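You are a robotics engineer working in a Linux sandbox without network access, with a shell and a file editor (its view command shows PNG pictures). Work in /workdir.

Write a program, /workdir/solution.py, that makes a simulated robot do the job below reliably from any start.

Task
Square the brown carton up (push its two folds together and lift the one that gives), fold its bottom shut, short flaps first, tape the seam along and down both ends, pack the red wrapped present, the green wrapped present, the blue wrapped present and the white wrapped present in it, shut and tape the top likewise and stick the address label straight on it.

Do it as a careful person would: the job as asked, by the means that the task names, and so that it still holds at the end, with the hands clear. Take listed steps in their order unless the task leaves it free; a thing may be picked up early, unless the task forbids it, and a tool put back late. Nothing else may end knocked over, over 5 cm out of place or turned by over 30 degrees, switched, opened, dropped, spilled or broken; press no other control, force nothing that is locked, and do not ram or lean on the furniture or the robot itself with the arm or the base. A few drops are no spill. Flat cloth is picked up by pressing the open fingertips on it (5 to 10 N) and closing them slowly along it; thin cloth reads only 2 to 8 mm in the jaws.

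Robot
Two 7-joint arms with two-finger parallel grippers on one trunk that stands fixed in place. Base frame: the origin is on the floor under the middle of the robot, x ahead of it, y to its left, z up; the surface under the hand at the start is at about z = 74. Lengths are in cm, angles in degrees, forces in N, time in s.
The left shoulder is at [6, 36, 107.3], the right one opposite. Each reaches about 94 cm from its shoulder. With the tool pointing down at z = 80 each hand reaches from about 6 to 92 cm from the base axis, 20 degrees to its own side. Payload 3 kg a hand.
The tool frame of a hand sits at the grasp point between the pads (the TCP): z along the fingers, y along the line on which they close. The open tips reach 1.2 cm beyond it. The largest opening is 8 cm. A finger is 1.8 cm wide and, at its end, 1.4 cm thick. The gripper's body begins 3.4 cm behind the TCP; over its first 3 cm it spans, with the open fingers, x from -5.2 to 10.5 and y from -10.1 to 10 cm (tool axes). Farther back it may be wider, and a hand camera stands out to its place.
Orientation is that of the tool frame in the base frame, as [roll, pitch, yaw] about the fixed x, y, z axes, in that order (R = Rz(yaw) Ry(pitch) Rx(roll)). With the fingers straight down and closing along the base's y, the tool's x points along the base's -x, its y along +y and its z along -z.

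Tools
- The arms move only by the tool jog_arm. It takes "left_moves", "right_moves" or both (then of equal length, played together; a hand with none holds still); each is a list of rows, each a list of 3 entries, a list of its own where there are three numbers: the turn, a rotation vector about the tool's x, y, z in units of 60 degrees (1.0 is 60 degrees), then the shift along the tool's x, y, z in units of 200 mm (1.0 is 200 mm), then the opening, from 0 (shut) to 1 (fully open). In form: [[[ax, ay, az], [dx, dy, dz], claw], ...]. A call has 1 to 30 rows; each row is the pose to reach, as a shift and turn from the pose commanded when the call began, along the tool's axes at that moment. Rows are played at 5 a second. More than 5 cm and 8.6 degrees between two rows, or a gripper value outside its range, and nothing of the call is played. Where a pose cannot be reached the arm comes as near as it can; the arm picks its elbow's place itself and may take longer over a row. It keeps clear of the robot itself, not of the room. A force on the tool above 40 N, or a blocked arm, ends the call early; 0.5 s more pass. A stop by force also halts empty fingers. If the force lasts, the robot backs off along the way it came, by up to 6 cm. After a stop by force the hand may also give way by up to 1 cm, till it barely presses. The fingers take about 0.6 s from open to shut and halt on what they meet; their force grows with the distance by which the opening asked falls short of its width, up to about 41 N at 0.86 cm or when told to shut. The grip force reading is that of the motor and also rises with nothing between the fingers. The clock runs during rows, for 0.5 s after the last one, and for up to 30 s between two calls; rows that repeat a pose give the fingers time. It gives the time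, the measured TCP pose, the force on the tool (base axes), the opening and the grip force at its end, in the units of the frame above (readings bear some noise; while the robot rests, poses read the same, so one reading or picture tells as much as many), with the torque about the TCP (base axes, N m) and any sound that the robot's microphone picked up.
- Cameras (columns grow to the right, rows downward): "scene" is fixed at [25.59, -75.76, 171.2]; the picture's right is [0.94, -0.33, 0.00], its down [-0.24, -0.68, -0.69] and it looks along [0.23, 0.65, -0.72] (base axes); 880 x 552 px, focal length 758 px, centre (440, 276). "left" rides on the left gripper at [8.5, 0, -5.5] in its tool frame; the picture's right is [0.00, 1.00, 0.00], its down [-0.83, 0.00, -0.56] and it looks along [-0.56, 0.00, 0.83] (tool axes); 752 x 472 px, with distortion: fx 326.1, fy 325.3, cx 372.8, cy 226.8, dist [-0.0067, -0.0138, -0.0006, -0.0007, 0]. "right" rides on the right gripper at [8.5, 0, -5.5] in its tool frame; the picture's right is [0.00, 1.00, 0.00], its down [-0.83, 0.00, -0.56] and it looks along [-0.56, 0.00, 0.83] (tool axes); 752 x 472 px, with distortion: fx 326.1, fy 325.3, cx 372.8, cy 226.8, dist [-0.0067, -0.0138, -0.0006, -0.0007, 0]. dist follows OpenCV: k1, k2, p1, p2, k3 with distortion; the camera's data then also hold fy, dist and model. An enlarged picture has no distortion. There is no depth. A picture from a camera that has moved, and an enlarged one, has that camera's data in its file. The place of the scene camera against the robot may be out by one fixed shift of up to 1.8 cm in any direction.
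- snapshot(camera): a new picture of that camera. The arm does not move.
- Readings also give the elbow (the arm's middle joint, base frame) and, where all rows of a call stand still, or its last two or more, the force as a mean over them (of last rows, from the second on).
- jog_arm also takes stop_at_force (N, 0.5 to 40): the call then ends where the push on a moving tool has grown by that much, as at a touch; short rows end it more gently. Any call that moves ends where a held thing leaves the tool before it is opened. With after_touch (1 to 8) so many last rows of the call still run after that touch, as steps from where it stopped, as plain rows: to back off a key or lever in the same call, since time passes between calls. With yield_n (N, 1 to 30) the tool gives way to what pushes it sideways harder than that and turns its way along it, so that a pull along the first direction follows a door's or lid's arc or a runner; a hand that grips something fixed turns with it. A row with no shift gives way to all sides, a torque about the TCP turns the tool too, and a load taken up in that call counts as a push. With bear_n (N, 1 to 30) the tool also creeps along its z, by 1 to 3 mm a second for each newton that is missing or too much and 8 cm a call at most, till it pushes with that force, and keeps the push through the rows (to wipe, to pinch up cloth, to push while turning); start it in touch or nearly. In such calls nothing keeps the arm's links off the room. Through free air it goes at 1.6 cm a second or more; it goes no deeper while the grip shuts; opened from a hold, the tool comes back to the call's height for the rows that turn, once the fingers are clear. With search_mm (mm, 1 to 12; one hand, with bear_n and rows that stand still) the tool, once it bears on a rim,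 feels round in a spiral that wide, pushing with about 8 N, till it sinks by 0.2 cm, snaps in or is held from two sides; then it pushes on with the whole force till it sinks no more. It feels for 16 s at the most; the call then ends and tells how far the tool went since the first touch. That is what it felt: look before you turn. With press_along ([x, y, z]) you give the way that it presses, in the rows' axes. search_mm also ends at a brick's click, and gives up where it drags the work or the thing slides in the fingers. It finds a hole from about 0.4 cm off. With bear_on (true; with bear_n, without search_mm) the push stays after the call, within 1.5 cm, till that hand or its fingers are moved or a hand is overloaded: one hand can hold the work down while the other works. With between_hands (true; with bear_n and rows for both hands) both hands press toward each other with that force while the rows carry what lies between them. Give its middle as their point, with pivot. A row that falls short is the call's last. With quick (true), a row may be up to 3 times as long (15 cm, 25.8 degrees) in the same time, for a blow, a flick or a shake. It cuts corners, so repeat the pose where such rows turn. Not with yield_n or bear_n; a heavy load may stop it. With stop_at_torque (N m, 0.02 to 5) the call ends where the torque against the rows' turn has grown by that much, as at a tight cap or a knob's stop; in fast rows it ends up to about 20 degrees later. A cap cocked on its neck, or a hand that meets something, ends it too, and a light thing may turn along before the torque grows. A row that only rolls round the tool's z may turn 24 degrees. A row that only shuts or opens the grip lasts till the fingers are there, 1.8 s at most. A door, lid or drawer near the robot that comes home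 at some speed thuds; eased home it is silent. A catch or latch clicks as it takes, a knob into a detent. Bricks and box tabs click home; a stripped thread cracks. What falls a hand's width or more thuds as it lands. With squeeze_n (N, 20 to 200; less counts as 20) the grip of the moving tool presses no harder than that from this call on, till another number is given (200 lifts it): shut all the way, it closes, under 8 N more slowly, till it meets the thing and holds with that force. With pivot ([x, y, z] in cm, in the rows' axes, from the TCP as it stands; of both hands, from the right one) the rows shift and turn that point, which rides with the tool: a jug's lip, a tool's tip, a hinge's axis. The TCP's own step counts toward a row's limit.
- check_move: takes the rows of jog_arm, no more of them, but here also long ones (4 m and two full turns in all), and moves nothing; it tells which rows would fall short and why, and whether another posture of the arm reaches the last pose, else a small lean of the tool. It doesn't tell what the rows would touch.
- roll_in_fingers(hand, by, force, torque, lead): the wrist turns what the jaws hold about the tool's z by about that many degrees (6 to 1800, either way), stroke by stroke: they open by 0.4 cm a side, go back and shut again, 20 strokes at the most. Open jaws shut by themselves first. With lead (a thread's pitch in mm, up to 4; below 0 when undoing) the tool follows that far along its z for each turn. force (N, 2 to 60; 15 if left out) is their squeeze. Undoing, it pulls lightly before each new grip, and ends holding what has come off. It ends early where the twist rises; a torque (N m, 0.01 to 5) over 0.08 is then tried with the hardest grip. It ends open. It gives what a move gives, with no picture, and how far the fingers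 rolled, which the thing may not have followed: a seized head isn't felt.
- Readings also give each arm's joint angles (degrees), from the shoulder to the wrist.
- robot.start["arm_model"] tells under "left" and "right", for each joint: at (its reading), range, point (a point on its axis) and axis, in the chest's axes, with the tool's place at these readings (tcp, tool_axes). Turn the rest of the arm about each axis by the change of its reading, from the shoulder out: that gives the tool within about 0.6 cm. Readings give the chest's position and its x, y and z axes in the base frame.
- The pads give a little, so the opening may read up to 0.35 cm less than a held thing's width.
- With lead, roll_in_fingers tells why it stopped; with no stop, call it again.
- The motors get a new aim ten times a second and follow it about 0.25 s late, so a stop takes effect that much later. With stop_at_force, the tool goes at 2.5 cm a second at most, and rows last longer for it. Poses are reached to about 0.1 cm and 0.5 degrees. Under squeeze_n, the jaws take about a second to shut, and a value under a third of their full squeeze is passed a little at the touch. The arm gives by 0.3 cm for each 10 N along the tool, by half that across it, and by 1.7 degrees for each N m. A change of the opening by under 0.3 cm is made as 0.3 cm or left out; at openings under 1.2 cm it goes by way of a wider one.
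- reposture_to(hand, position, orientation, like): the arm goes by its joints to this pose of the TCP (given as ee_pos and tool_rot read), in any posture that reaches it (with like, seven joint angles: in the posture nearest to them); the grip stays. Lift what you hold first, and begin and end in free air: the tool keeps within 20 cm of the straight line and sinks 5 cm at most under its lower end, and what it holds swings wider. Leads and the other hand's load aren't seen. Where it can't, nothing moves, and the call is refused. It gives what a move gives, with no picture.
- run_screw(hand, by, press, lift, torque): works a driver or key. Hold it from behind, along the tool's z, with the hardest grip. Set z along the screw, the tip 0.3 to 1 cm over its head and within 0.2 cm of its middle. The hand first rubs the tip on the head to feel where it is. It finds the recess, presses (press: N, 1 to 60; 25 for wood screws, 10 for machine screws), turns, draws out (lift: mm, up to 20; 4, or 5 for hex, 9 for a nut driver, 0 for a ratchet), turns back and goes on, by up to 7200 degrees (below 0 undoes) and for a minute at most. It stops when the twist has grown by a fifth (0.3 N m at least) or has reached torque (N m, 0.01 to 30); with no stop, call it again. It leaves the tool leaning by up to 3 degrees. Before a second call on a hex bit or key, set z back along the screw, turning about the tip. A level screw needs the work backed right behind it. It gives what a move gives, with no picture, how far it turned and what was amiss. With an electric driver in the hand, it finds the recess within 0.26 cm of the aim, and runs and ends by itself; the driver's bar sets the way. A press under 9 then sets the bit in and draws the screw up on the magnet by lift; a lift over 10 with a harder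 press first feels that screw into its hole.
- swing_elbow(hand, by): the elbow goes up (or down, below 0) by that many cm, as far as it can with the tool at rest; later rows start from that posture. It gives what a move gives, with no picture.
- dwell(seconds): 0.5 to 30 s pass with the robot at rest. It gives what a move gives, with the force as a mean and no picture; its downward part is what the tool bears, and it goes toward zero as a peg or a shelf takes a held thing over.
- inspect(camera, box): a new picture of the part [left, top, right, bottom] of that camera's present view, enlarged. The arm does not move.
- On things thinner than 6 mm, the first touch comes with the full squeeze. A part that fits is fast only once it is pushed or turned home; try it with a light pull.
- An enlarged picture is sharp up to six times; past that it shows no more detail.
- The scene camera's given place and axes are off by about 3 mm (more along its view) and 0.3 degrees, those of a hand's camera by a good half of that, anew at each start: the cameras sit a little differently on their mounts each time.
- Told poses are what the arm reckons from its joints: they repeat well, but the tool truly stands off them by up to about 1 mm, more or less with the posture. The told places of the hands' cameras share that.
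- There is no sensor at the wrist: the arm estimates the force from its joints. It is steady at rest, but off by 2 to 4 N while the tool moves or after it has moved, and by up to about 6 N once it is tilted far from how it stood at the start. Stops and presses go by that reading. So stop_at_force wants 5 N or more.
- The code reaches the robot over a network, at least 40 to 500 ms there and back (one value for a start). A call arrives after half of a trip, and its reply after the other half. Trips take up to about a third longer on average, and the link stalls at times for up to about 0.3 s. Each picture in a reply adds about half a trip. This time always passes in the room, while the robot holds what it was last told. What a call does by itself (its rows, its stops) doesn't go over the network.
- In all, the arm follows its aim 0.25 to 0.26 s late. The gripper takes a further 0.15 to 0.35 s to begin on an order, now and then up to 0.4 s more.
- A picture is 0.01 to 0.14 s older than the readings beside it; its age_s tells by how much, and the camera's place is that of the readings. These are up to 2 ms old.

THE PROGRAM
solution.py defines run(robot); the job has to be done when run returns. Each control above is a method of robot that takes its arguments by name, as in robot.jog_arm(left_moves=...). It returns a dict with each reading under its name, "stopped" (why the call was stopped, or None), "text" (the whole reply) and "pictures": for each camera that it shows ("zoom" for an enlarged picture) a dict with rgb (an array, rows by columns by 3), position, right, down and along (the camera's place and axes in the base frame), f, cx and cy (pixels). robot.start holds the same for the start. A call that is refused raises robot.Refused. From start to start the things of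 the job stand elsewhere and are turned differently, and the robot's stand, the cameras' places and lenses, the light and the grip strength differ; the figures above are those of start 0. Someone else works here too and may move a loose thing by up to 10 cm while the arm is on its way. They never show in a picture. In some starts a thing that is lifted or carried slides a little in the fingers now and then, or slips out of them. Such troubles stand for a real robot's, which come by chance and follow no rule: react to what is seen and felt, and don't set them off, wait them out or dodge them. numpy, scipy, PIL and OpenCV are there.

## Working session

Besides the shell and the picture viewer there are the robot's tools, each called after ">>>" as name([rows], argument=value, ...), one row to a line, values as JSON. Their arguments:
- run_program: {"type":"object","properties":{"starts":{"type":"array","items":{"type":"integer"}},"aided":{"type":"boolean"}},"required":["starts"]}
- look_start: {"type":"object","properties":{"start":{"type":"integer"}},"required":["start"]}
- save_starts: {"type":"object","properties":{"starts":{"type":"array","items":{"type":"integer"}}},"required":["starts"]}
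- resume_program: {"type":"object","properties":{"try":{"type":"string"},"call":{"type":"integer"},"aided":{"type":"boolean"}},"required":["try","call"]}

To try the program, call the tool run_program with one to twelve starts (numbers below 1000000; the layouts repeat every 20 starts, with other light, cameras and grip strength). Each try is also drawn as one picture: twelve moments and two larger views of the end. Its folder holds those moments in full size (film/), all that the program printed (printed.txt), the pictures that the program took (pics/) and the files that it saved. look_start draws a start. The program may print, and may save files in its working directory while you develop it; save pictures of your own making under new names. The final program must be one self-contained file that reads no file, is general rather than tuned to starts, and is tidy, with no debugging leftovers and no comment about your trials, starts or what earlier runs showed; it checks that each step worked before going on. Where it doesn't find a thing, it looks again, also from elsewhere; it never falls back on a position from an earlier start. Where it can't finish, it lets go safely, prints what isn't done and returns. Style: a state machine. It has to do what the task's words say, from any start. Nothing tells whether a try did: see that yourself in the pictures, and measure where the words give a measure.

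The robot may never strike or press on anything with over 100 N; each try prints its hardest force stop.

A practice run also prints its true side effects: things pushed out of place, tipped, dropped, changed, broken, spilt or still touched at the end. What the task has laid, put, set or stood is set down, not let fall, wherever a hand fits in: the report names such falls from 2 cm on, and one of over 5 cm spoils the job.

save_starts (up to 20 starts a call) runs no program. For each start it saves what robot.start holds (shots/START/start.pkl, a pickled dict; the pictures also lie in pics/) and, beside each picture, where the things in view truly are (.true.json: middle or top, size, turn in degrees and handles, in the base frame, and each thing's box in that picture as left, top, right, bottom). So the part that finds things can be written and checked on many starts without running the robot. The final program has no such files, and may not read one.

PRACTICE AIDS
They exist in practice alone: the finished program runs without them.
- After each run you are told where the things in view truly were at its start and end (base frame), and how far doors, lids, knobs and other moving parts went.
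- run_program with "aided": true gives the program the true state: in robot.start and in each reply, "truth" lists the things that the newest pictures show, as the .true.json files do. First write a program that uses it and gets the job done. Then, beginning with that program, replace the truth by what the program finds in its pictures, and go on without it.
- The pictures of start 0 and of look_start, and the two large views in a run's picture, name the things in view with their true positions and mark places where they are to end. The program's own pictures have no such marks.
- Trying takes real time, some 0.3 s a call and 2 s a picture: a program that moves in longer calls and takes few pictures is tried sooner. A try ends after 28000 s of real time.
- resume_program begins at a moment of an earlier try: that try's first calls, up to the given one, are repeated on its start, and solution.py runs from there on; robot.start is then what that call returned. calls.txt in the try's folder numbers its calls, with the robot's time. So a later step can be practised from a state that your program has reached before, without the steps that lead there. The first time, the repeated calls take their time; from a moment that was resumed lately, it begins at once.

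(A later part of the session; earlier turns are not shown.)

```bash
cd /workdir; for s in 10 5; do echo "--- $s"; sed -n '/>stand_up/,$p' runs/047_start$s/brief.txt | cut -c1-170 | head -22; done; grep "^#.*fold_long_flaps" runs/047_start10/log.txt | grep -v snapshot | cut -c1-190 | head -34
```

```text
--- 10
>stand_up #23 t52 
 #27 find_lying_carton  [54.8,-4.8,-84.6,62.7] [54.9,-5.1,74.2]-84.0 th64
 #37 carton [54.3,-14.9,90.0] z91 sh17 L[1,-1] S[2,0] m0.95 | err [0.2,-0.1,0.0] 0.0 th74 [0,-2,0,0]
>fold_short_flaps #37 t76 
 #46 carton [54.5,-15.1,90.8] z91 sh1 L[-1,0] S[60,60] m0.86 | err [0.3,-0.1,0.0] -0.2 th88 [1,-2,62,60]
>fold_long_flaps #46 t97 
 #54 carton [54.4,-13.5,21.0] z91 sh5 L[3,-4] S[60,60] m0.83 | err [-0.1,0.1,0.0] 0.0 th87 [1,-2,62,60]
#59 ['fold_long_flaps:1167'] armgap 1.0 j6-j7
#62 ['fold_long_flaps:1170'] stopped in row 7 (right hand): the force on the tool passed its limit at 52 N (the readings are from after the stop); the commande
TROUBLE #62 fold_long_flaps stopped in row 7 (right hand): the force on the tool passed its limit at 52 N (the readings are from after the stop)
>look_again #65 t139 
 #68 carton [54.1,-10.6,18.0] z91 sh2 L[3,11] S[60,60] m0.89 | err [-0.0,0.1,0.0] -0.0 th90 [1,11,74,78]
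>fold_long_flaps #68 t141 
 #76 carton [54.1,-11.7,21.0] z91 sh3 L[3,6] S[61,61] m0.88 | err [-0.1,0.1,0.0] 0.0 th89 [1,6,62,68]
 #84 carton [54.6,-12.6,20.7] z91 sh3 L[3,4] S[61,61] m0.87 | err [-0.1,0.0,0.0] -0.3 th90 [1,5,62,64]
#88 ['fold_long_flaps:1166'] r[-7,0,20]
#89 ['fold_long_flaps:1167'] armgap 1.0 j6-j7
#93 ['fold_long_flaps:1172'] armgap -1.8 j7-j7
#94 gap 2.0 
 #97 carton [57.6,-20.5,20.8] z91 sh3 L[17,48] S[85,85] m0.87 | err [-0.0,0.1,0.0] -0.2 th89 [15,47,85,88]
TROUBLE #97 fold_long_flaps the long flaps did not fold
>look_again #98 t201 
--- 5
>stand_up #32 t67 
 #36 find_lying_carton  [50.1,-4.3,-93.0,63.8] [50.2,-4.6,74.2]-93.0 th63
 #47 carton [54.6,-12.5,90.3] z91 sh15 L[-1,0] S[4,-1] m0.85 | err [0.6,-0.3,0.0] 0.3 th74 [0,-4,0,0]
>fold_short_flaps #47 t94 
 #57 carton [54.7,-12.0,90.8] z91 sh6 L[-1,-1] S[60,60] m0.83 | err [0.3,-0.2,0.0] -0.2 th88 [1,-4,60,64]
>fold_long_flaps #57 t117 
 #66 carton [54.7,-11.4,21.4] z91 sh7 L[2,-6] S[60,60] m0.77 | err [-0.0,0.4,0.0] 0.4 th87 [1,-4,60,64]
#71 ['fold_long_flaps:1167'] armgap 1.4 j6-j7
#74 ['fold_long_flaps:1170'] stopped in row 7 (right hand): the force on the tool passed its limit at 42 N (the readings are from after the stop); the commande
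TROUBLE #74 fold_long_flaps stopped in row 7 (right hand): the force on the tool passed its limit at 42 N (the readings are from after the stop)
>look_again #77 t160 
 #81 carton [55.2,-10.3,20.0] z91 sh6 L[2,6] S[60,60] m0.75 | err [0.1,0.5,0.0] -0.0 th88 [0,8,60,87]
>fold_long_flaps #81 t164 
#85 ['fold_long_flaps:1166'] r[-8,1,30]
#86 ['fold_long_flaps:1167'] armgap 0.9 j6-j7
#90 ['fold_long_flaps:1172'] armgap -1.7 j7-j7
#91 gap 2.0 
 #95 carton [59.0,-17.7,19.9] z91 sh2 L[16,47] S[85,85] m0.71 | err [0.5,0.5,0.0] -0.1 th88 [14,48,88,89]
TROUBLE #95 fold_long_flaps the long flaps did not fold
>look_again #96 t195 
 #99 carton [58.8,-17.8,20.7] z91 sh4 L[16,52] S[85,85] m0.72 | err [0.3,0.5,0.0] 0.7 th88 [14,48,88,89]
>fold_long_flaps #99 t198 
#47 t100  turn_carton:1127 fold_long_flaps:1160 | l[49.3,12.2,113.0] F[-1,1,-1] o8.0 q[6,-13,21,123,5,68,-40] | r[62.1,-14.9,101.1] F[0,-1,0] o3.98 q[-6,14,28,112,-8,56,-65]
#48 t102  turn_carton:1129 fold_long_flaps:1160 | r[62.0,-14.9,97.1] F[2,0,1] o3.98 q[-5,17,27,114,-10,51,-64]
#49 t104  turn_carton:1129 fold_long_flaps:1160 | r[62.0,-14.9,97.2] F[1,0,1] o0.35 q[-5,17,27,114,-10,52,-64]
#50 t108  turn_carton:1132 fold_long_flaps:1160 | r[57.5,-20.8,97.2] F[1,-1,1] o0.31 q[-3,6,19,128,-2,47,-3]
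#51 t109  turn_carton:1135 fold_long_flaps:1160 | r[57.5,-20.8,97.2] F[1,0,1] o4.02 q[-3,6,19,128,-2,47,-3]
#55 t115  fold_long_flaps:1162 | l[52.8,-9.4,103.4] F[0,2,0] o8.0 q[16,23,33,97,-13,64,-16] | r[57.5,-21.8,104.2] F[1,-1,0] o0.0 q[3,2,7,121,22,63,-112]
#56 t116  fold_long_flaps:1164 | l[52.8,-9.4,98.4] F[-3,2,1] o8.0 q[17,26,31,100,-16,58,-15] | r[57.5,-21.7,101.2] F[0,-1,0] o0.0 q[3,4,7,123,22,59,-114]
#57 t119  fold_long_flaps:1165 | l[52.9,-9.5,91.4] F[-2,2,7] o8.0 q[18,32,29,103,-19,50,-13]
#58 t120  fold_long_flaps:1166 | r[57.6,-21.8,100.4] F[-2,-2,14] o0.0 q[3,5,7,123,22,58,-114]
#59 t122  fold_long_flaps:1167 | r[56.3,-18.7,99.6] F[0,-3,13] o0.0 q[1,8,8,122,38,64,-123] armgap 1.0 j6-j7
#60 t124  fold_long_flaps:1168 | l[52.2,-7.8,101.9] F[-1,-1,0] o8.0 q[9,16,35,111,-7,46,-22]
#61 t126  fold_long_flaps:1169 | l[50.6,-3.6,98.5] F[-4,0,2] o0.0 q[-5,10,49,133,45,12,-70]
#62 t128  fold_long_flaps:1170 | r[55.9,-17.0,99.4] F[0,-5,10] o0.12 q[0,8,9,123,43,66,-126] stopped in row 7 (right hand): the force on the tool passed its limit at 52 N (the readings are f
#69 t144  turn_carton:1127 fold_long_flaps:1160 | l[49.4,12.3,113.0] F[0,0,0] o7.96 q[3,-13,23,123,6,69,-41] | r[56.0,-16.8,100.7] F[2,0,0] o4.06 q[-3,2,24,126,-1,52,4]
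#70 t146  turn_carton:1129 fold_long_flaps:1160 | r[56.0,-16.8,96.8] F[1,-1,0] o4.06 q[-2,6,24,128,-3,47,5]
#71 t148  turn_carton:1129 fold_long_flaps:1160 | r[56.0,-16.8,96.8] F[1,-1,0] o0.31 q[-2,6,24,128,-3,47,5]
#72 t152  turn_carton:1132 fold_long_flaps:1160 | r[57.1,-19.7,96.8] F[1,0,2] o0.31 q[-4,6,22,128,-3,47,-1]
#73 t154  turn_carton:1135 fold_long_flaps:1160 | r[57.0,-19.7,96.7] F[2,0,0] o4.02 q[-4,6,22,128,-3,46,-1]
#77 t159  turn_carton:1127 fold_long_flaps:1160 | l[49.4,12.4,113.0] F[-2,0,2] o7.96 q[1,-13,25,123,6,69,-41] | r[56.5,-18.1,100.7] F[2,0,2] o3.98 q[-5,2,25,126,-1,52,0]
#78 t162  turn_carton:1129 fold_long_flaps:1160 | r[56.5,-18.2,96.8] F[1,0,0] o3.98 q[-5,6,24,128,-4,46,1]
#79 t163  turn_carton:1129 fold_long_flaps:1160 | r[56.5,-18.2,96.7] F[0,0,1] o0.31 q[-5,6,24,128,-4,46,1]
#80 t167  turn_carton:1132 fold_long_flaps:1160 | r[57.3,-20.0,96.8] F[2,0,0] o0.31 q[-6,6,23,128,-4,46,-1]
#81 t168  turn_carton:1135 fold_long_flaps:1160 | r[57.3,-20.0,96.7] F[3,0,0] o4.02 q[-6,6,23,128,-4,46,-1]
#85 t174  fold_long_flaps:1162 | l[53.1,-8.4,103.3] F[1,1,1] o7.96 q[14,22,33,99,-13,63,-18] | r[57.2,-19.8,103.8] F[1,-1,-1] o0.0 q[1,2,10,121,24,63,-112]
#86 t175  fold_long_flaps:1164 | l[53.0,-8.3,98.4] F[-1,0,2] o7.96 q[15,25,32,102,-15,57,-16] | r[57.2,-19.8,100.7] F[0,0,1] o0.0 q[1,5,10,123,25,59,-113]
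#87 t177  fold_long_flaps:1165 | l[53.0,-8.5,91.3] F[-2,0,6] o8.0 q[16,31,31,104,-20,50,-13]
#88 t179  fold_long_flaps:1166 | r[57.2,-19.7,100.2] F[-7,0,20] o0.0 q[1,5,10,123,25,58,-114]
#89 t181  fold_long_flaps:1167 | r[56.5,-17.6,99.1] F[-2,-1,9] o0.0 q[0,8,11,123,38,62,-122] armgap 1.0 j6-j7
#90 t183  fold_long_flaps:1168 | l[52.4,-6.8,101.8] F[-2,2,-1] o7.96 q[6,16,38,112,-7,46,-23]
#91 t185  fold_long_flaps:1169 | l[50.7,-2.5,98.5] F[0,0,2] o0.0 q[-8,10,51,134,47,12,-73]
#92 t188  fold_long_flaps:1170 | r[55.6,-15.1,93.3] F[1,2,12] o0.0 q[-3,18,13,122,51,65,-134]
#93 t193  fold_long_flaps:1172 | l[53.7,-9.9,94.2] F[-5,2,18] o0.0 q[-15,45,66,126,30,-15,-76] armgap -1.8 j7-j7
#94 t196  fold_long_flaps:1173 | l[52.5,-6.9,97.8] F[-3,1,0] o0.0 q[2,17,43,128,32,10,-60] | r[56.6,-18.0,97.5] F[1,1,-2] o0.0 q[-1,10,11,123,38,61,-123]
#102 t206  turn_carton:1127 fold_long_flaps:1160 | l[49.4,12.3,113.0] F[-2,-1,3] o7.96 q[-3,-13,29,123,7,69,-42] | r[58.8,-23.4,100.7] F[2,0,1] o3.98 q[-8,4,21,124,-2,53,-7]
```

```bash
cd /workdir; ls; ls runs | tail -20; wc -l src/*
```

```text
dev
pics
runs
shots
solution.py
src
start0
tools
view
042_start34
042_start35
043_start36
043_start37
043_start38
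043_start39
043_start41
044_start0
044_start10
044_start17
045_start10
045_start17
045_start3
045_start5
046_start10
046_start3
046_start5
047_start10
047_start3
047_start5
  129 src/p1_geom.py
  165 src/p2_vision.py
  189 src/p3_things.py
   81 src/p4_carton.py
  147 src/p5_poses.py
  102 src/p6_scene.py
  111 src/p7_arms.py
  521 src/p8_job.py
 1445 total
```

```bash
cd /workdir; cat src/p8*.py
```

```text
# ---------------------------------------------------------------- the job

STEPS = ('square the carton', 'fold the bottom', 'tape the bottom', *(f'pack the {name} present' for name in PRESENTS),
         'fold the top', 'tape the top', 'stick the label on')
SURVEYS = (((50, 16, 126, 3), (44, -26, 126, 18)), ((40, 24, 128, 10), (56, -34, 128, 2)),
           ((60, 8, 126, 0), (38, -16, 128, 8)))

# The hand's body fits the carton only along its middle, so the presents go there in two stacks. For each:
# the hand's lean, its offset along the present, the present's place across the carton and its foot at release.
STOWAGE = {'red': (15, 1.6, -1.3, 1.4), 'green': (20, -1.0, 3.6, 1.1), 'blue': (0, 1.4, -3.6, 4.3),
           'white': (10, -1.0, 3.6, 4.7)}


def sweep(*stations, step=5):
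    """Values in steps from the first station through the others, without the first."""
    return [value for first, last in zip(stations, stations[1:])
            for value in np.linspace(first, last, int(np.ceil(np.abs(np.subtract(last, first)).max() / step)) + 1)[1:]]


def expect(condition, complaint):
    if not condition:
        raise Trouble(complaint)


class Job:
    """Each state looks at what it needs, acts, checks the result and returns the next state."""

    def __init__(self, robot):
        self.arms, self.scene, self.done = Arms(robot), Scene(), set()
        self.flat = self.carton = self.place = self.gun_home = None
        self.setbacks, self.bends = Counter(), 0

    @property
    def end(self):
        """The end of the carton that is up."""
        return 'bottom' if self.carton.frame.p[2] > ON_FLAPS - 1 else 'top'

    def unpacked(self):
        return [name for name in PRESENTS if f'pack the {name} present' not in self.done]

    def next_state(self):
        """What the standing carton needs next, as it was last seen."""
        long, short = self.carton.long.values(), self.carton.short.values()
        if f'tape the {self.end}' in self.done:
            return self.turn_over if self.end == 'bottom' else self.take_label
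        if self.end == 'top' and self.unpacked():
            return self.pack if max(long) < -45 else self.open_long_flaps
        if min(long) > 35:
            return self.hold_flaps_shut
        if min(short) > 45:
            return self.fold_long_flaps
        lowest, highest = (-14, -2) if self.end == 'top' or self.setbacks['fold_short_flaps'] else (-14, 6)
        return self.fold_short_flaps if lowest < min(long) and max(long) < highest else self.raise_long_flaps

    # ---- looking

    def clear_height(self):
        return (self.carton.frame.p[2] if self.carton else ON_FLAPS) + 12

    def clutter(self):
        return [frame @ solid for frame, solid in self.scene.small_things()]

    def overview(self, which=0):
        self.arms.travel(self.clear_height(), **{hand: aim_camera(vec(x, y, z), (x + ahead, y, TABLE), -X).jaws(8)
                                                 for hand, (x, y, z, ahead) in zip(HANDS, SURVEYS[which])})
        return [self.arms.look(hand) for hand in HANDS]

    def views_across(self, centre, z, yaw=65):
        self.arms.travel(self.clear_height(), **{hand: overlook(sign, centre, z, yaw) for hand, sign in SIGN.items()})
        self.arms.unwind()
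        return [self.arms.look(hand, self.clutter()) for hand in HANDS]

    def measure(self, *guesses):
        """Look at the standing carton and keep whichever guess, once fitted, shows it best."""
        frame = guesses[0].frame
        for yaw, rise in ((65, 28), (45, 34)):
            carton = best_carton(self.views_across(frame.p, min(frame.p[2] + rise, 121), yaw), guesses)
            if carton:
                self.carton = carton
                return carton
        raise Trouble('the carton is not seen as expected')

    def taken(self):
        """Where no present and no board can be."""
        scene = self.scene
        solids = [rectangle(0, scene.edge, -90, 90), rectangle(0, 120, scene.left_end, 90)]
        solids += gun_solids(scene.gun) + [scene.feeder @ FEEDER, scene.label @ LABEL]
        solids += [scene.leaflet @ rectangle(-0.5, 30, -25, 25)] if scene.leaflet else []
        return solids + (self.carton.solids()[:1] if self.carton else [self.flat @ FLAT])

    # ---- states

    def survey(self):
        scene, views = self.scene, []
        for which in range(len(SURVEYS)):
            views += self.overview(which)
            scene.edge, scene.right_end, scene.left_end = find_table(views)
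            scene.leaflet, scene.gun = find_leaflet(views, scene.edge), find_gun(views)
            scene.label = scene.feeder = find_label(views)
            self.flat = find_flat_carton(views)
            if self.flat and scene.gun and scene.label:
                scene.board = find_board(views, self.taken())
            if scene.board:
                scene.presents = {name: find_present(views[-2], name, scene.board, self.taken()) for name in PRESENTS}
                if all(scene.presents.values()) and scene.leaflet:
                    break
        expect(scene.board, 'the things of the job were not all found')
        return self.slide_carton

    def find_flat_again(self):
        for which in range(len(SURVEYS)):
            flat = find_flat_carton(self.overview(which))
            if flat:
                self.flat = flat
                return
        raise Trouble('the flat carton was not found')

    def follow_flat(self, hands):
        """True if the flat carton still lies about where it was seen."""
        flat = follow_flat_carton([self.arms.look(hand, self.clutter()) for hand in hands], self.flat)
        if flat and self.flat.gap(flat)[0] < 2 and self.flat.gap(flat)[1] < 5:
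            self.flat = flat
            return True
        self.find_flat_again()
        return False

    def slide_carton(self):
        """Slide the flat carton to where both hands fit beside its folds, the one that gives on the left."""
        arms, goal = self.arms, self.scene.place_for_squaring(self.flat)
        for _ in range(4):
            shift, turn = self.flat.gap(goal)
            if shift < 1.2 and turn < 4:
                break
            midway = self.flat.toward(goal, 0.5).yaw
            press = Pose([0, 0, 2.3], down(wrap(midway - 45, 180) + 45 - midway), 8)
            arms.travel(TABLE + 20, left=overlook(1, goal.p + 20 * Y, TABLE + 42), right=self.flat @ press.up(12))
            if not self.follow_flat(HANDS):
                continue
            arms.move(right=self.flat @ press.up(1), step=2.5)
            arms.move(right=self.flat @ press.up(-0.6), step=0.3)
            arms.move(right=[frame @ press.up(-0.6) for frame in self.scene.way_to_slide(self.flat, goal)],
                      step=1, turn=3)
            self.find_flat_again()
        expect(self.flat.gap(goal)[0] < 3 and self.flat.gap(goal)[1] < 10, 'the flat carton did not slide')
        return self.square

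    def square(self):
        """Push the folds together, lift the one that gives, and open the tube past square so that it stays open."""
        arms = self.arms
        arms.travel(TABLE + 20, **{hand: self.flat @ beside_fold(sign, 1, 16) for hand, sign in SIGN.items()})
        if not self.follow_flat(HANDS):
            return self.slide_carton
        flat, preload = self.flat, 0.72 + 0.2 * self.setbacks['square']
        arms.move_both(flat, beside_fold, [(1, 4)], step=2.5)
        expect(not arms.move_both(flat, beside_fold, [(1, 1.4)], step=0.5, stop_at_force=10),
               'a hand met something beside the carton')
        arms.move_both(flat, beside_fold, [-preload], step=0.25)
        arms.move(left=[flat @ fold_lifted(angle, preload) for angle in sweep(0, 35, step=1.5)])
        arms.move_both(flat, folds_opened, sweep((37.5, 0, 0), (60, 25, 10), (90, 40, 20), (115, 60, 32), step=3.5))
        arms.move_both(flat, folds_opened, sweep((115, 60, 32), (136, 78, 42), step=2), stop_at_force=15)
        arms.move_both(flat, folds_opened, sweep((122, 66, 35), (110, 57, 30), (85, 40, 22), (66, 30, 20), step=3.5))
        arms.move(left=arms.aim[LEFT].moved(flat.R @ vec(-8, 0, 4)),
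                  right=arms.aim[RIGHT].moved(flat.R @ vec(3, 0, 10)), step=0.8)
        return self.stand_up

    def stand_up(self):
        """Pinch the upper bottom flap and set the tube on its top flaps, its long walls across the robot."""
        arms = self.arms
        tube = find_lying_carton(self.views_across(self.flat.p, TABLE + 40), self.flat)
        if tube is None:
            self.find_flat_again()
            return self.slide_carton if self.setback(self.square, 'the carton did not open') else None
        x, y, yaw, corner = tube
        crease = level(x, y, yaw) @ level(2 * HALF_WIDTH * cos(corner), -5.05, 90, SKIN + 2 * HALF_WIDTH * sin(corner))
        self.place = self.scene.place_for_taping(ON_FLAPS, self.flat.p)
        arms.travel(TABLE + 28, left=crease @ at_lying_flap(12, 12, 40), right=overlook(-1, self.place.p - 22 * Y, 112))
        arms.move(left=crease @ [at_lying_flap(11.5, 0.5), at_lying_flap(5.3, 0)], step=2)
        arms.move(left=[crease @ at_lying_flap(5.3, rise, 62, opening)
                        for rise, opening in ((0.3, 3), (0.8, 1.5)) + ((1.5, 0),) * 4])
        expect(arms.pose[LEFT].opening > 0.15, 'the flap was missed')
        standing = Carton(level(*self.place.p[:2], 90, ON_FLAPS), 85 - corner)
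        pinch = standing.frame @ Pose([-HALF_WIDTH * cos(corner), -HALF_WIDTH * sin(corner), 5.65], down(180), 0)
        arms.move(left=[crease @ at_lying_flap(5.3, 9, 62, 0), crease @ at_lying_flap(1, 16, 40, 0), pinch.up(8)],
                  step=2, turn=5)
        arms.move(left=pinch.up(2.5), step=1.5)
        arms.move(left=pinch.up(-1.2), step=0.4, stop_at_force=6)
        arms.grip(LEFT, 4)
        self.measure(standing)
        self.done.add('square the carton')
        return self.next_state()

    def turn_carton(self, goal):
        """Pinch the right long flap and carry the open carton to the goal frame."""
        arms = self.arms
        for _ in range(3):
            carton = self.carton
            shift, turn = carton.frame.gap(goal)
            if shift < 2 and turn < 6:
                return
            pinch = pinch_right_flap(carton.long[-1])
            arms.travel(self.clear_height() + 2, left=overlook(1, goal.p + 14 * Y, self.clear_height() + 10),
                        right=carton.frame @ pinch.up(4))
            missed = arms.move(right=carton.frame @ pinch, step=0.5, stop_at_force=10) or arms.grip(RIGHT, 0) < 0.15
            if not missed:
                pinch = pinch.jaws(0)
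                arms.move(right=[carton.frame.toward(goal, share) @ pinch.up(0.6) for share in np.linspace(0, 1, 17)]
                          + [goal @ pinch], step=1.5)
                carton = carton.placed(goal)
            arms.grip(RIGHT, 4)
            self.measure(carton)
        raise Trouble('the carton did not turn')

    def fold_short_flaps(self):
        """Both at once and past level, so that they stay well bent."""
        arms = self.arms
        if self.end == 'top':
            self.place = self.scene.place_for_taping(ON_BOTTOM, self.carton.frame.p)
        self.turn_carton(level(*self.place.p[:2], 90, self.place.p[2]))
        frame = self.carton.frame
        arms.travel(self.clear_height(), **{hand: frame @ at_short(sign, -4, 12) for hand, sign in SIGN.items()})
        arms.move_both(frame, at_short, [(-3.5, 4)], step=2)
        arms.move_both(frame, push_short, [0, *sweep(0, 128)], step=0.6, stop_at_force=20)
        reached = (frame.inv() @ arms.aim[LEFT]).p
        angle = np.clip(bearing([reached[2], 11 - reached[0]]), 0, 90)
        arms.move_both(frame, push_short, [angle, 0.7 * angle, 0.45 * angle], step=1)
        arms.move_both(frame, at_short, [(0, 12)])
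        self.measure(Carton(frame, 2, self.carton.long.values(), (60, 60)))
        expect(min(self.carton.short.values()) > 45, 'the short flaps did not fold')
        return self.next_state()

    def fold_long_flaps(self):
        """The right flap is tipped over the short ones while those are held down; then both are pushed shut."""
        arms = self.arms
        self.turn_carton(self.place)
        frame, (left, right) = self.carton.frame, self.carton.long.values()
        arms.travel(self.clear_height(), left=frame @ press_short_flaps(11), right=frame @ on_right_edge(right, 4))
        if right < 18:
            arms.move(left=frame @ press_short_flaps(6), right=frame @ on_right_edge(right, 1), step=2.5)
            arms.move(left=frame @ press_short_flaps(-1.2), step=0.8)
            arms.move(right=frame @ on_right_edge(right, -0.5), step=0.3)
            arms.move(right=[frame @ on_right_edge(angle, -0.5) for angle in sweep(right, 24, step=4)])
            arms.move(left=frame @ [press_short_flaps(*at) for at in ((2,), (3.5, 5, 5), (9.5, 6, 10))], step=2)
        arms.move(left=frame @ [at_long(1, -3.5, 9.5, 35), push_long_in(1, left - 15)], step=2)
        arms.move(right=frame @ ([on_right_edge(angle, -0.5) for angle in sweep(np.clip(right - 8, 24, 44), 48, step=4)]
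                                 + [push_long_in(-1, angle) for angle in sweep(55, 92)]), step=1)
        arms.move(left=[frame @ push_long_in(1, angle) for angle in sweep(left - 15, 90)])
        arms.move_both(frame, push_long_in, [75, 60, 45, 30], step=0.8)
        self.measure(Carton(frame, 2, (47, 47), (85, 85)))
        expect(min(self.carton.long.values()) > 35, 'the long flaps did not fold')
        return self.next_state()

    def hold_flaps_shut(self):
        arms, frame = self.arms, self.carton.frame
        arms.travel(self.clear_height(), left=frame @ on_long_flaps(35, 5), right=frame @ Pose([2, -20, 20], down(90), 8))
        arms.move(left=frame @ on_long_flaps(35, 1), step=2)
        arms.move(left=[frame @ on_long_flaps(angle) for angle in sweep(35, 90)] + [frame @ on_long_flaps(90, -0.4)])
        shut = best_carton([arms.look(RIGHT, self.clutter())], [Carton(frame, 2, (90, 90), (90, 90))])
        expect(shut and min(shut.long.values()) > 75, 'the long flaps are not shut')
        self.carton = shut
        self.done.add(f'fold the {self.end}')
        return self.take_gun

    def take_gun(self):
        arms, scene = self.arms, self.scene
        for rise, back in ((16, 0), (16, 0), (34, 6), (16, 0), (34, -6), (16, 0)):
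            arms.travel(self.clear_height() + 2, right=scene.gun @ GUN_GRIP.moved((-back, 0, rise)).jaws(8))
            gun = find_gun([arms.look(RIGHT)])
            settled = gun is not None and rise < 20 and gun.gap(scene.gun)[0] < 2
            scene.gun = gun or scene.gun
            if settled:
                break
        expect(settled, 'the tape gun was not found')
        grip = scene.gun @ GUN_GRIP.jaws(6)
        arms.move(right=grip.up(5), step=2.5)
        expect(not arms.move(right=grip, step=0.5, stop_at_force=10), 'the hand met the tape gun too early')
        expect(1.8 < arms.grip(RIGHT, 0, squeeze_n=200) < 2.6, 'the tape gun was missed')
        self.gun_home, scene.gun = scene.gun, None
        arms.move(right=grip.jaws(0).at_height(self.clear_height() + 12), step=2.5)
        return self.tape

    def tape(self):
        """Up the far wall, along the seam and down the near wall; tilting the gun back then cuts the tape."""
        arms, frame = self.arms, self.carton.frame

        def gun(x, rise, tilt):
            return frame @ gun_on_lid(x, rise, tilt) @ GUN_GRIP.jaws(0)
        arms.sounds.clear()
        start = gun(14.5, 8, 0)
        arms.move(right=[Pose([*arms.aim[RIGHT].p[:2], start.p[2]], start.R, 0),
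                         start.moved(frame.R @ vec(-4, -14, 0)), start], step=3.5)
        arms.move(right=gun(14, -5, 0), step=2)
        arms.move(right=gun(11.9, -5, 0), step=0.3)
        corner = [gun(11.3 + 0.65 * cos(angle), 0.75 * sin(angle), 0) for angle in sweep(0, 90, step=15)]
        arms.move(right=[gun(11.9, -0.3, 0), *corner, gun(2, 0.75, 0)], step=0.55)
        expect('rip' in arms.sounds, 'the tape did not take hold')
        arms.move(left=arms.aim[LEFT].up(6), step=1)
        arms.move(left=[frame @ on_long_flaps(90, 7).moved(14 * Y), frame @ hold_beside_tape(10).moved(8 * Y)])
        arms.move(right=[gun(x, 0.75, tilt) for x, tilt in ((-2, 10), (-6, 20), (-9, 30), (-11.4, 40))], step=0.7)
        arms.move(left=frame @ [hold_beside_tape(6), hold_beside_tape(1)])
        arms.move(left=frame @ hold_beside_tape(-0.5), step=0.3)
        corner = [gun(-11.4 - 0.8 * sin(angle), 0.8 * cos(angle), 40 + angle * 12 / 90) for angle in sweep(0, 90, step=15)]
        arms.move(right=[*corner, gun(-11.9, -1, 52), gun(-11.9, -5, 52)], step=0.5)
        for tilt in range(46, 20, -4):
            arms.move(right=gun(-11.9, -5, tilt), turn=3)
            if 'snap' in arms.sounds:
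                break
        arms.move(right=[gun(-15, -5, tilt), gun(-15, 8, tilt)], step=1.5)
        arms.move(right=gun(-12, 8, 30).moved(frame.R @ (-18 * Y)), left=frame @ hold_beside_tape(10), step=2.5)
        return self.check_taped

    def put_gun_back(self):
        arms, home = self.arms, self.gun_home @ GUN_GRIP.jaws(0)
        arms.move(right=home.at_height(max(arms.aim[RIGHT].p[2], self.clear_height() + 8)), step=3.5)
        arms.move(right=home.up(3), step=2.5)
        arms.move(right=home.up(-0.5), step=0.4, stop_at_force=9)
        arms.grip(RIGHT, 6)
        self.scene.gun, self.gun_home = self.gun_home, None

    def check_taped(self):
        self.put_gun_back()
        frame = self.carton.frame
        self.measure(Carton(frame, 2, (90, 90), (90, 90)))
        expect(min(self.carton.long.values()) > 75, 'the tape does not hold the flaps')
        self.done.add(f'tape the {self.end}')
        return self.next_state()

    def turn_over(self):
        """Squeeze the long walls between both hands' fingertips and roll the carton end over end."""
        arms, axis = self.arms, self.carton.frame.at_height(0)

        def squeeze(*stations, **options):
            return arms.move_both(axis, squeeze_wall, stations, **options)
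        arms.travel(self.clear_height(), **{hand: axis @ squeeze_wall(sign, FLIP_GRIP_Z + 14, 0, 4)
                                            for hand, sign in SIGN.items()})
        squeeze((FLIP_GRIP_Z + 5, 0, 1.5), step=2.5)
        expect(not squeeze((FLIP_GRIP_Z, 0, 1.5), step=0.5, stop_at_force=10), 'a hand met something beside the carton')
        squeeze((FLIP_GRIP_Z, 0, -0.8), step=0.4)
        squeeze((FLIP_Z, 0, -0.8), step=1.5)
        squeeze(*((FLIP_Z, turn, -0.8) for turn in sweep(0, 180, step=6)))
        squeeze((FLIP_END_Z + 1.5, 180, -0.8), step=1.2)
        squeeze((FLIP_END_Z - 0.1, 180, -0.8), step=0.3)
        squeeze((FLIP_END_Z, 180, 1.5), step=0.5)
        squeeze((FLIP_END_Z + 6, 180, 2), (FLIP_END_Z + 22, 180, 6), (FLIP_END_Z + 22, 90, 6))
        self.measure(Carton(axis.at_height(ON_BOTTOM), -2), self.carton)
        expect(self.end == 'top', 'the carton was not turned over')
        return self.next_state()

    def open_long_flaps(self):
        """Bend the long flaps far out, so that they stay clear of the hand's camera."""
        arms, frame = self.arms, self.carton.frame
        arms.travel(self.clear_height(), **{hand: frame @ at_long(sign, 2, 11, 15) for hand, sign in SIGN.items()})
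        arms.move_both(frame, at_long, [(2, 5.5, 15)], step=2)
        arms.move_both(frame, push_long_out, [0, *sweep(0, -125, step=6)])
        arms.move_both(frame, push_long_out, [-100, -75, -50], step=1.5)
        self.measure(Carton(frame, self.carton.shear, (-64, -64)))
        expect(max(self.carton.long.values()) < -45, 'the long flaps did not stay open')
        return self.next_state()

    def grasp_for(self, name):
        """The grasp of a present that has the most room, with the wrist in the middle of its range."""
        size, present, (lean, offset, _, _) = PRESENTS[name], self.scene.presents[name], STOWAGE[name]
        others = copy(self.scene)
        others.presents = {key: frame for key, frame in self.scene.presents.items() if key != name}
        grasps = [present @ level(0, 0, turn, 0) @ Pose([-offset, 0, size[2] - 0.6], leaning(0, lean), size[1] + 1.6)
                  for turn in range(0, 360, 90 if size[0] == size[1] else 180)]
        return min(grasps, key=lambda grasp: np.sum(np.maximum(1 - others.clearances(cloud(hand_at(grasp))), 0) ** 2)
                   + (wrap(bearing(-grasp.R[:, 0]) + 55) / 130) ** 8 + abs(wrap(bearing(-grasp.R[:, 0]) + 55)) / 1000)

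    def reach_for(self, name):
        """Hover over the present until it is seen right below; the grasp for it."""
        arms, scene = self.arms, self.scene
        overviews = iter(range(len(SURVEYS)))
        for _ in range(7):
            before = scene.presents[name]
            if before:
                arms.travel(self.clear_height() + 3, left=self.grasp_for(name).up(13).jaws(8))
                views = [arms.look(LEFT)]
            else:
                views = self.overview(next(overviews, 0))
            found = [find_present(view, name, scene.board, self.taken()) for view in views]
            scene.presents[name] = next(filter(None, found), None)
            if before and scene.presents[name] and before.gap(scene.presents[name])[0] < 3:
                return self.grasp_for(name)
        raise Trouble(f'the {name} present was not found')

    def pack(self):
        arms, floor = self.arms, self.carton.frame.at_height(TABLE)
        name = self.unpacked()[0]
        size, (lean, offset, across, foot) = PRESENTS[name], STOWAGE[name]
        arms.travel(self.clear_height(), right=overlook(-1, floor.p - 20 * Y, TABLE + 36))
        grasp = self.reach_for(name)
        arms.move(left=grasp.up(3), step=2.5)
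        expect(not arms.move(left=grasp, step=0.5, stop_at_force=10), f'the hand met the {name} present too early')
        expect(abs(arms.grip(LEFT, 0, squeeze_n=20) - size[1]) < 0.5, f'the {name} present was missed')
        stowed = floor @ Pose([0, across + offset, foot + size[2] - 0.6], leaning(-90, lean), 0)
        arms.move(left=grasp.jaws(0).up(3), step=1.5)
        arms.move(left=[grasp.jaws(0).at_height(TABLE + 25), stowed.at_height(TABLE + 25)])
        arms.move(left=stowed.at_height(TABLE + 16), step=2.5)
        arms.move(left=stowed, step=0.5, stop_at_force=12)
        expect(abs(arms.pose[LEFT].opening - size[1]) < 0.5, f'the {name} present slipped out')
        arms.grip(LEFT, size[1] + 1.2)
        if name == 'red':
            arms.move(left=[floor @ Pose([0, y, z], leaning(-90, lean), opening) for y, z, lean, opening in (
                (0.3, 6, 15, size[1] + 1.2), (3.8, 6, 24, 2), (3.8, 4.2, 24, 2), (0.8, 4.2, 16, 2), (1.5, 5, 17, 2))],
                step=0.7)
        arms.move(left=arms.aim[LEFT].at_height(TABLE + 25), step=2.5)
        self.scene.presents[name] = None
        self.done.add(f'pack the {name} present')
        self.measure(self.carton)
        return self.next_state()

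    def raise_long_flaps(self):
        """Bring the long flaps back to just outside upright, where the short ones pass between them."""
        arms, frame, angles = self.arms, self.carton.frame, self.carton.long
        self.bends += 1
        expect(self.bends % 5, 'the long flaps do not stay upright')
        inward = [hand for hand, sign in SIGN.items() if angles[sign] > -14]
        if len(inward) < 2:
            first = min(angles.values()) - 10
            outside = against_flap(first - 5, 8.5, 30, 0.9, 1)
            arms.travel(self.clear_height(), **{hand: frame @ at_long(sign, outside[0] - 1, 14, 15)
                                                for hand, sign in SIGN.items()})
            arms.move_both(frame, at_long, [(*outside, 30)], step=2.5)
            arms.move_both(frame, push_long_in, [first, *sweep(first, 14 + 4 * self.bends, step=7)])
            arms.move_both(frame, at_long, [(-7, 7, 35)], step=1.5)
        else:
            arms.travel(self.clear_height(), **{hand: frame @ at_long(sign, 2.8, 12, 15) for hand, sign in SIGN.items()})
            arms.move_both(frame, at_long, [(2.8, 6, 12)], step=2)
            arms.move_both(frame, push_long_out, [-12], step=0.5)
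            arms.move_both(frame, at_long, [(2.8, 6, 12)])
        self.measure(Carton(frame, self.carton.shear, (-5, -5), self.carton.short.values()))
        return self.next_state()

    def take_label(self):
        arms, scene = self.arms, self.scene
        arms.travel(self.clear_height(), right=overlook(-1, self.carton.frame.p - 20 * Y, TABLE + 36))
        for rise in (17, 17, 30, 17):
            arms.travel(self.clear_height(), left=scene.label @ Pose([-4, 0, rise], down(-60), 8))
            label = find_label([arms.look(LEFT)])
            settled = label is not None and rise < 20 and label.gap(scene.label)[0] < 2
            scene.label = scene.feeder = label or scene.label
            if settled:
                break
        expect(settled, 'the label was not found')
        arms.move(left=label @ at_label(0, 10, 50, 4.5))
        arms.move(left=label @ [at_label(0.5, 3, 50, 4.5), at_label(0.7, 0.4, 50, 4.5), at_label(1.2, 0.4, 50, 4.5)],
                  step=1)
        arms.grip(LEFT, 0, squeeze_n=200)
        arms.move(left=label @ [at_label(1.5, 2.5, 45, 0), at_label(2.5, 6, 40, 0), at_label(3, 12, 40, 0)], step=0.6)
        return self.stick_label

    def stick_label(self):
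        """Stand the hanging label on its far end on the left flap, tip it down flat, let go and press it on."""
        arms, frame = self.arms, self.carton.frame
        arms.move(left=frame @ lay_label(57).up(8), step=2.5)
        arms.move(left=frame @ lay_label(57).up(1), step=1.5)
        arms.move(left=[frame @ lay_label(angle) for angle in (57, *sweep(57, 0))], step=0.6)
        arms.grip(LEFT, 1.2)
        arms.move(left=frame @ lay_label(0, 1.2, 3), step=0.3)
        arms.move(left=frame @ lay_label(0, 1.2, 8), step=1)
        laid = frame @ level(-0.5, 3.6, 0, LID)
        arms.travel(self.clear_height(), left=laid @ Pose([0, -3, 14], down(-90), 8))
        label = find_label_on_lid(arms.look(LEFT), laid)
        expect(label, 'the label is not on the carton')
        for x in (4, 0, -4):
            press = label @ tool([x, 0, 0], down(0), 3)
            arms.move(left=press.up(2), step=2.5)
            arms.move(left=press.up(-0.8), step=0.3, stop_at_force=10)
            arms.move(left=press.up(2), step=1)
        expect(abs(wrap(label.yaw - frame.yaw, 180)) < 10, 'the label is crooked')
        self.done.add('stick the label on')
        return None

    # ---- setbacks

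    def setback(self, state, reason):
        """Note it; True while the state is worth another try."""
        print(f'{state.__name__}: {reason}')
        self.setbacks[state.__name__] += 1
        return self.setbacks[state.__name__] < 4

    def let_go(self):
        """Put back what is held and take the hands clear."""
        def rise():
            self.arms.travel(self.clear_height(), **{
                hand: aim.up(max(self.clear_height() - aim.p[2], 0)) for hand, aim in self.arms.aim.items()})
        for step in (self.put_gun_back if self.gun_home else self.arms.withdraw, rise):
            try:
                step()
            except Trouble as trouble:
                print(f'letting go: {trouble}')

    def look_again(self):
        if not self.scene.board:
            return self.survey
        if not self.carton:
            return self.stand_up
        guesses = [self.carton]
        if self.end == 'bottom' and 'tape the bottom' in self.done:
            guesses.append(Carton(self.carton.frame.at_height(ON_BOTTOM)))
        self.measure(*guesses)
        return self.next_state()

    def run(self, state):
        while state:
            try:
                state = state()
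            except Trouble as trouble:
                state = self.look_again if self.setback(state, trouble) else None
                self.let_go()
        self.arms.trail = []
        self.let_go()
        left_over = [step for step in STEPS if step not in self.done]
        print('Not done: ' + ', '.join(left_over) if left_over else 'All done.')


def run(robot):
    job = Job(robot)
    job.run(job.survey)
```

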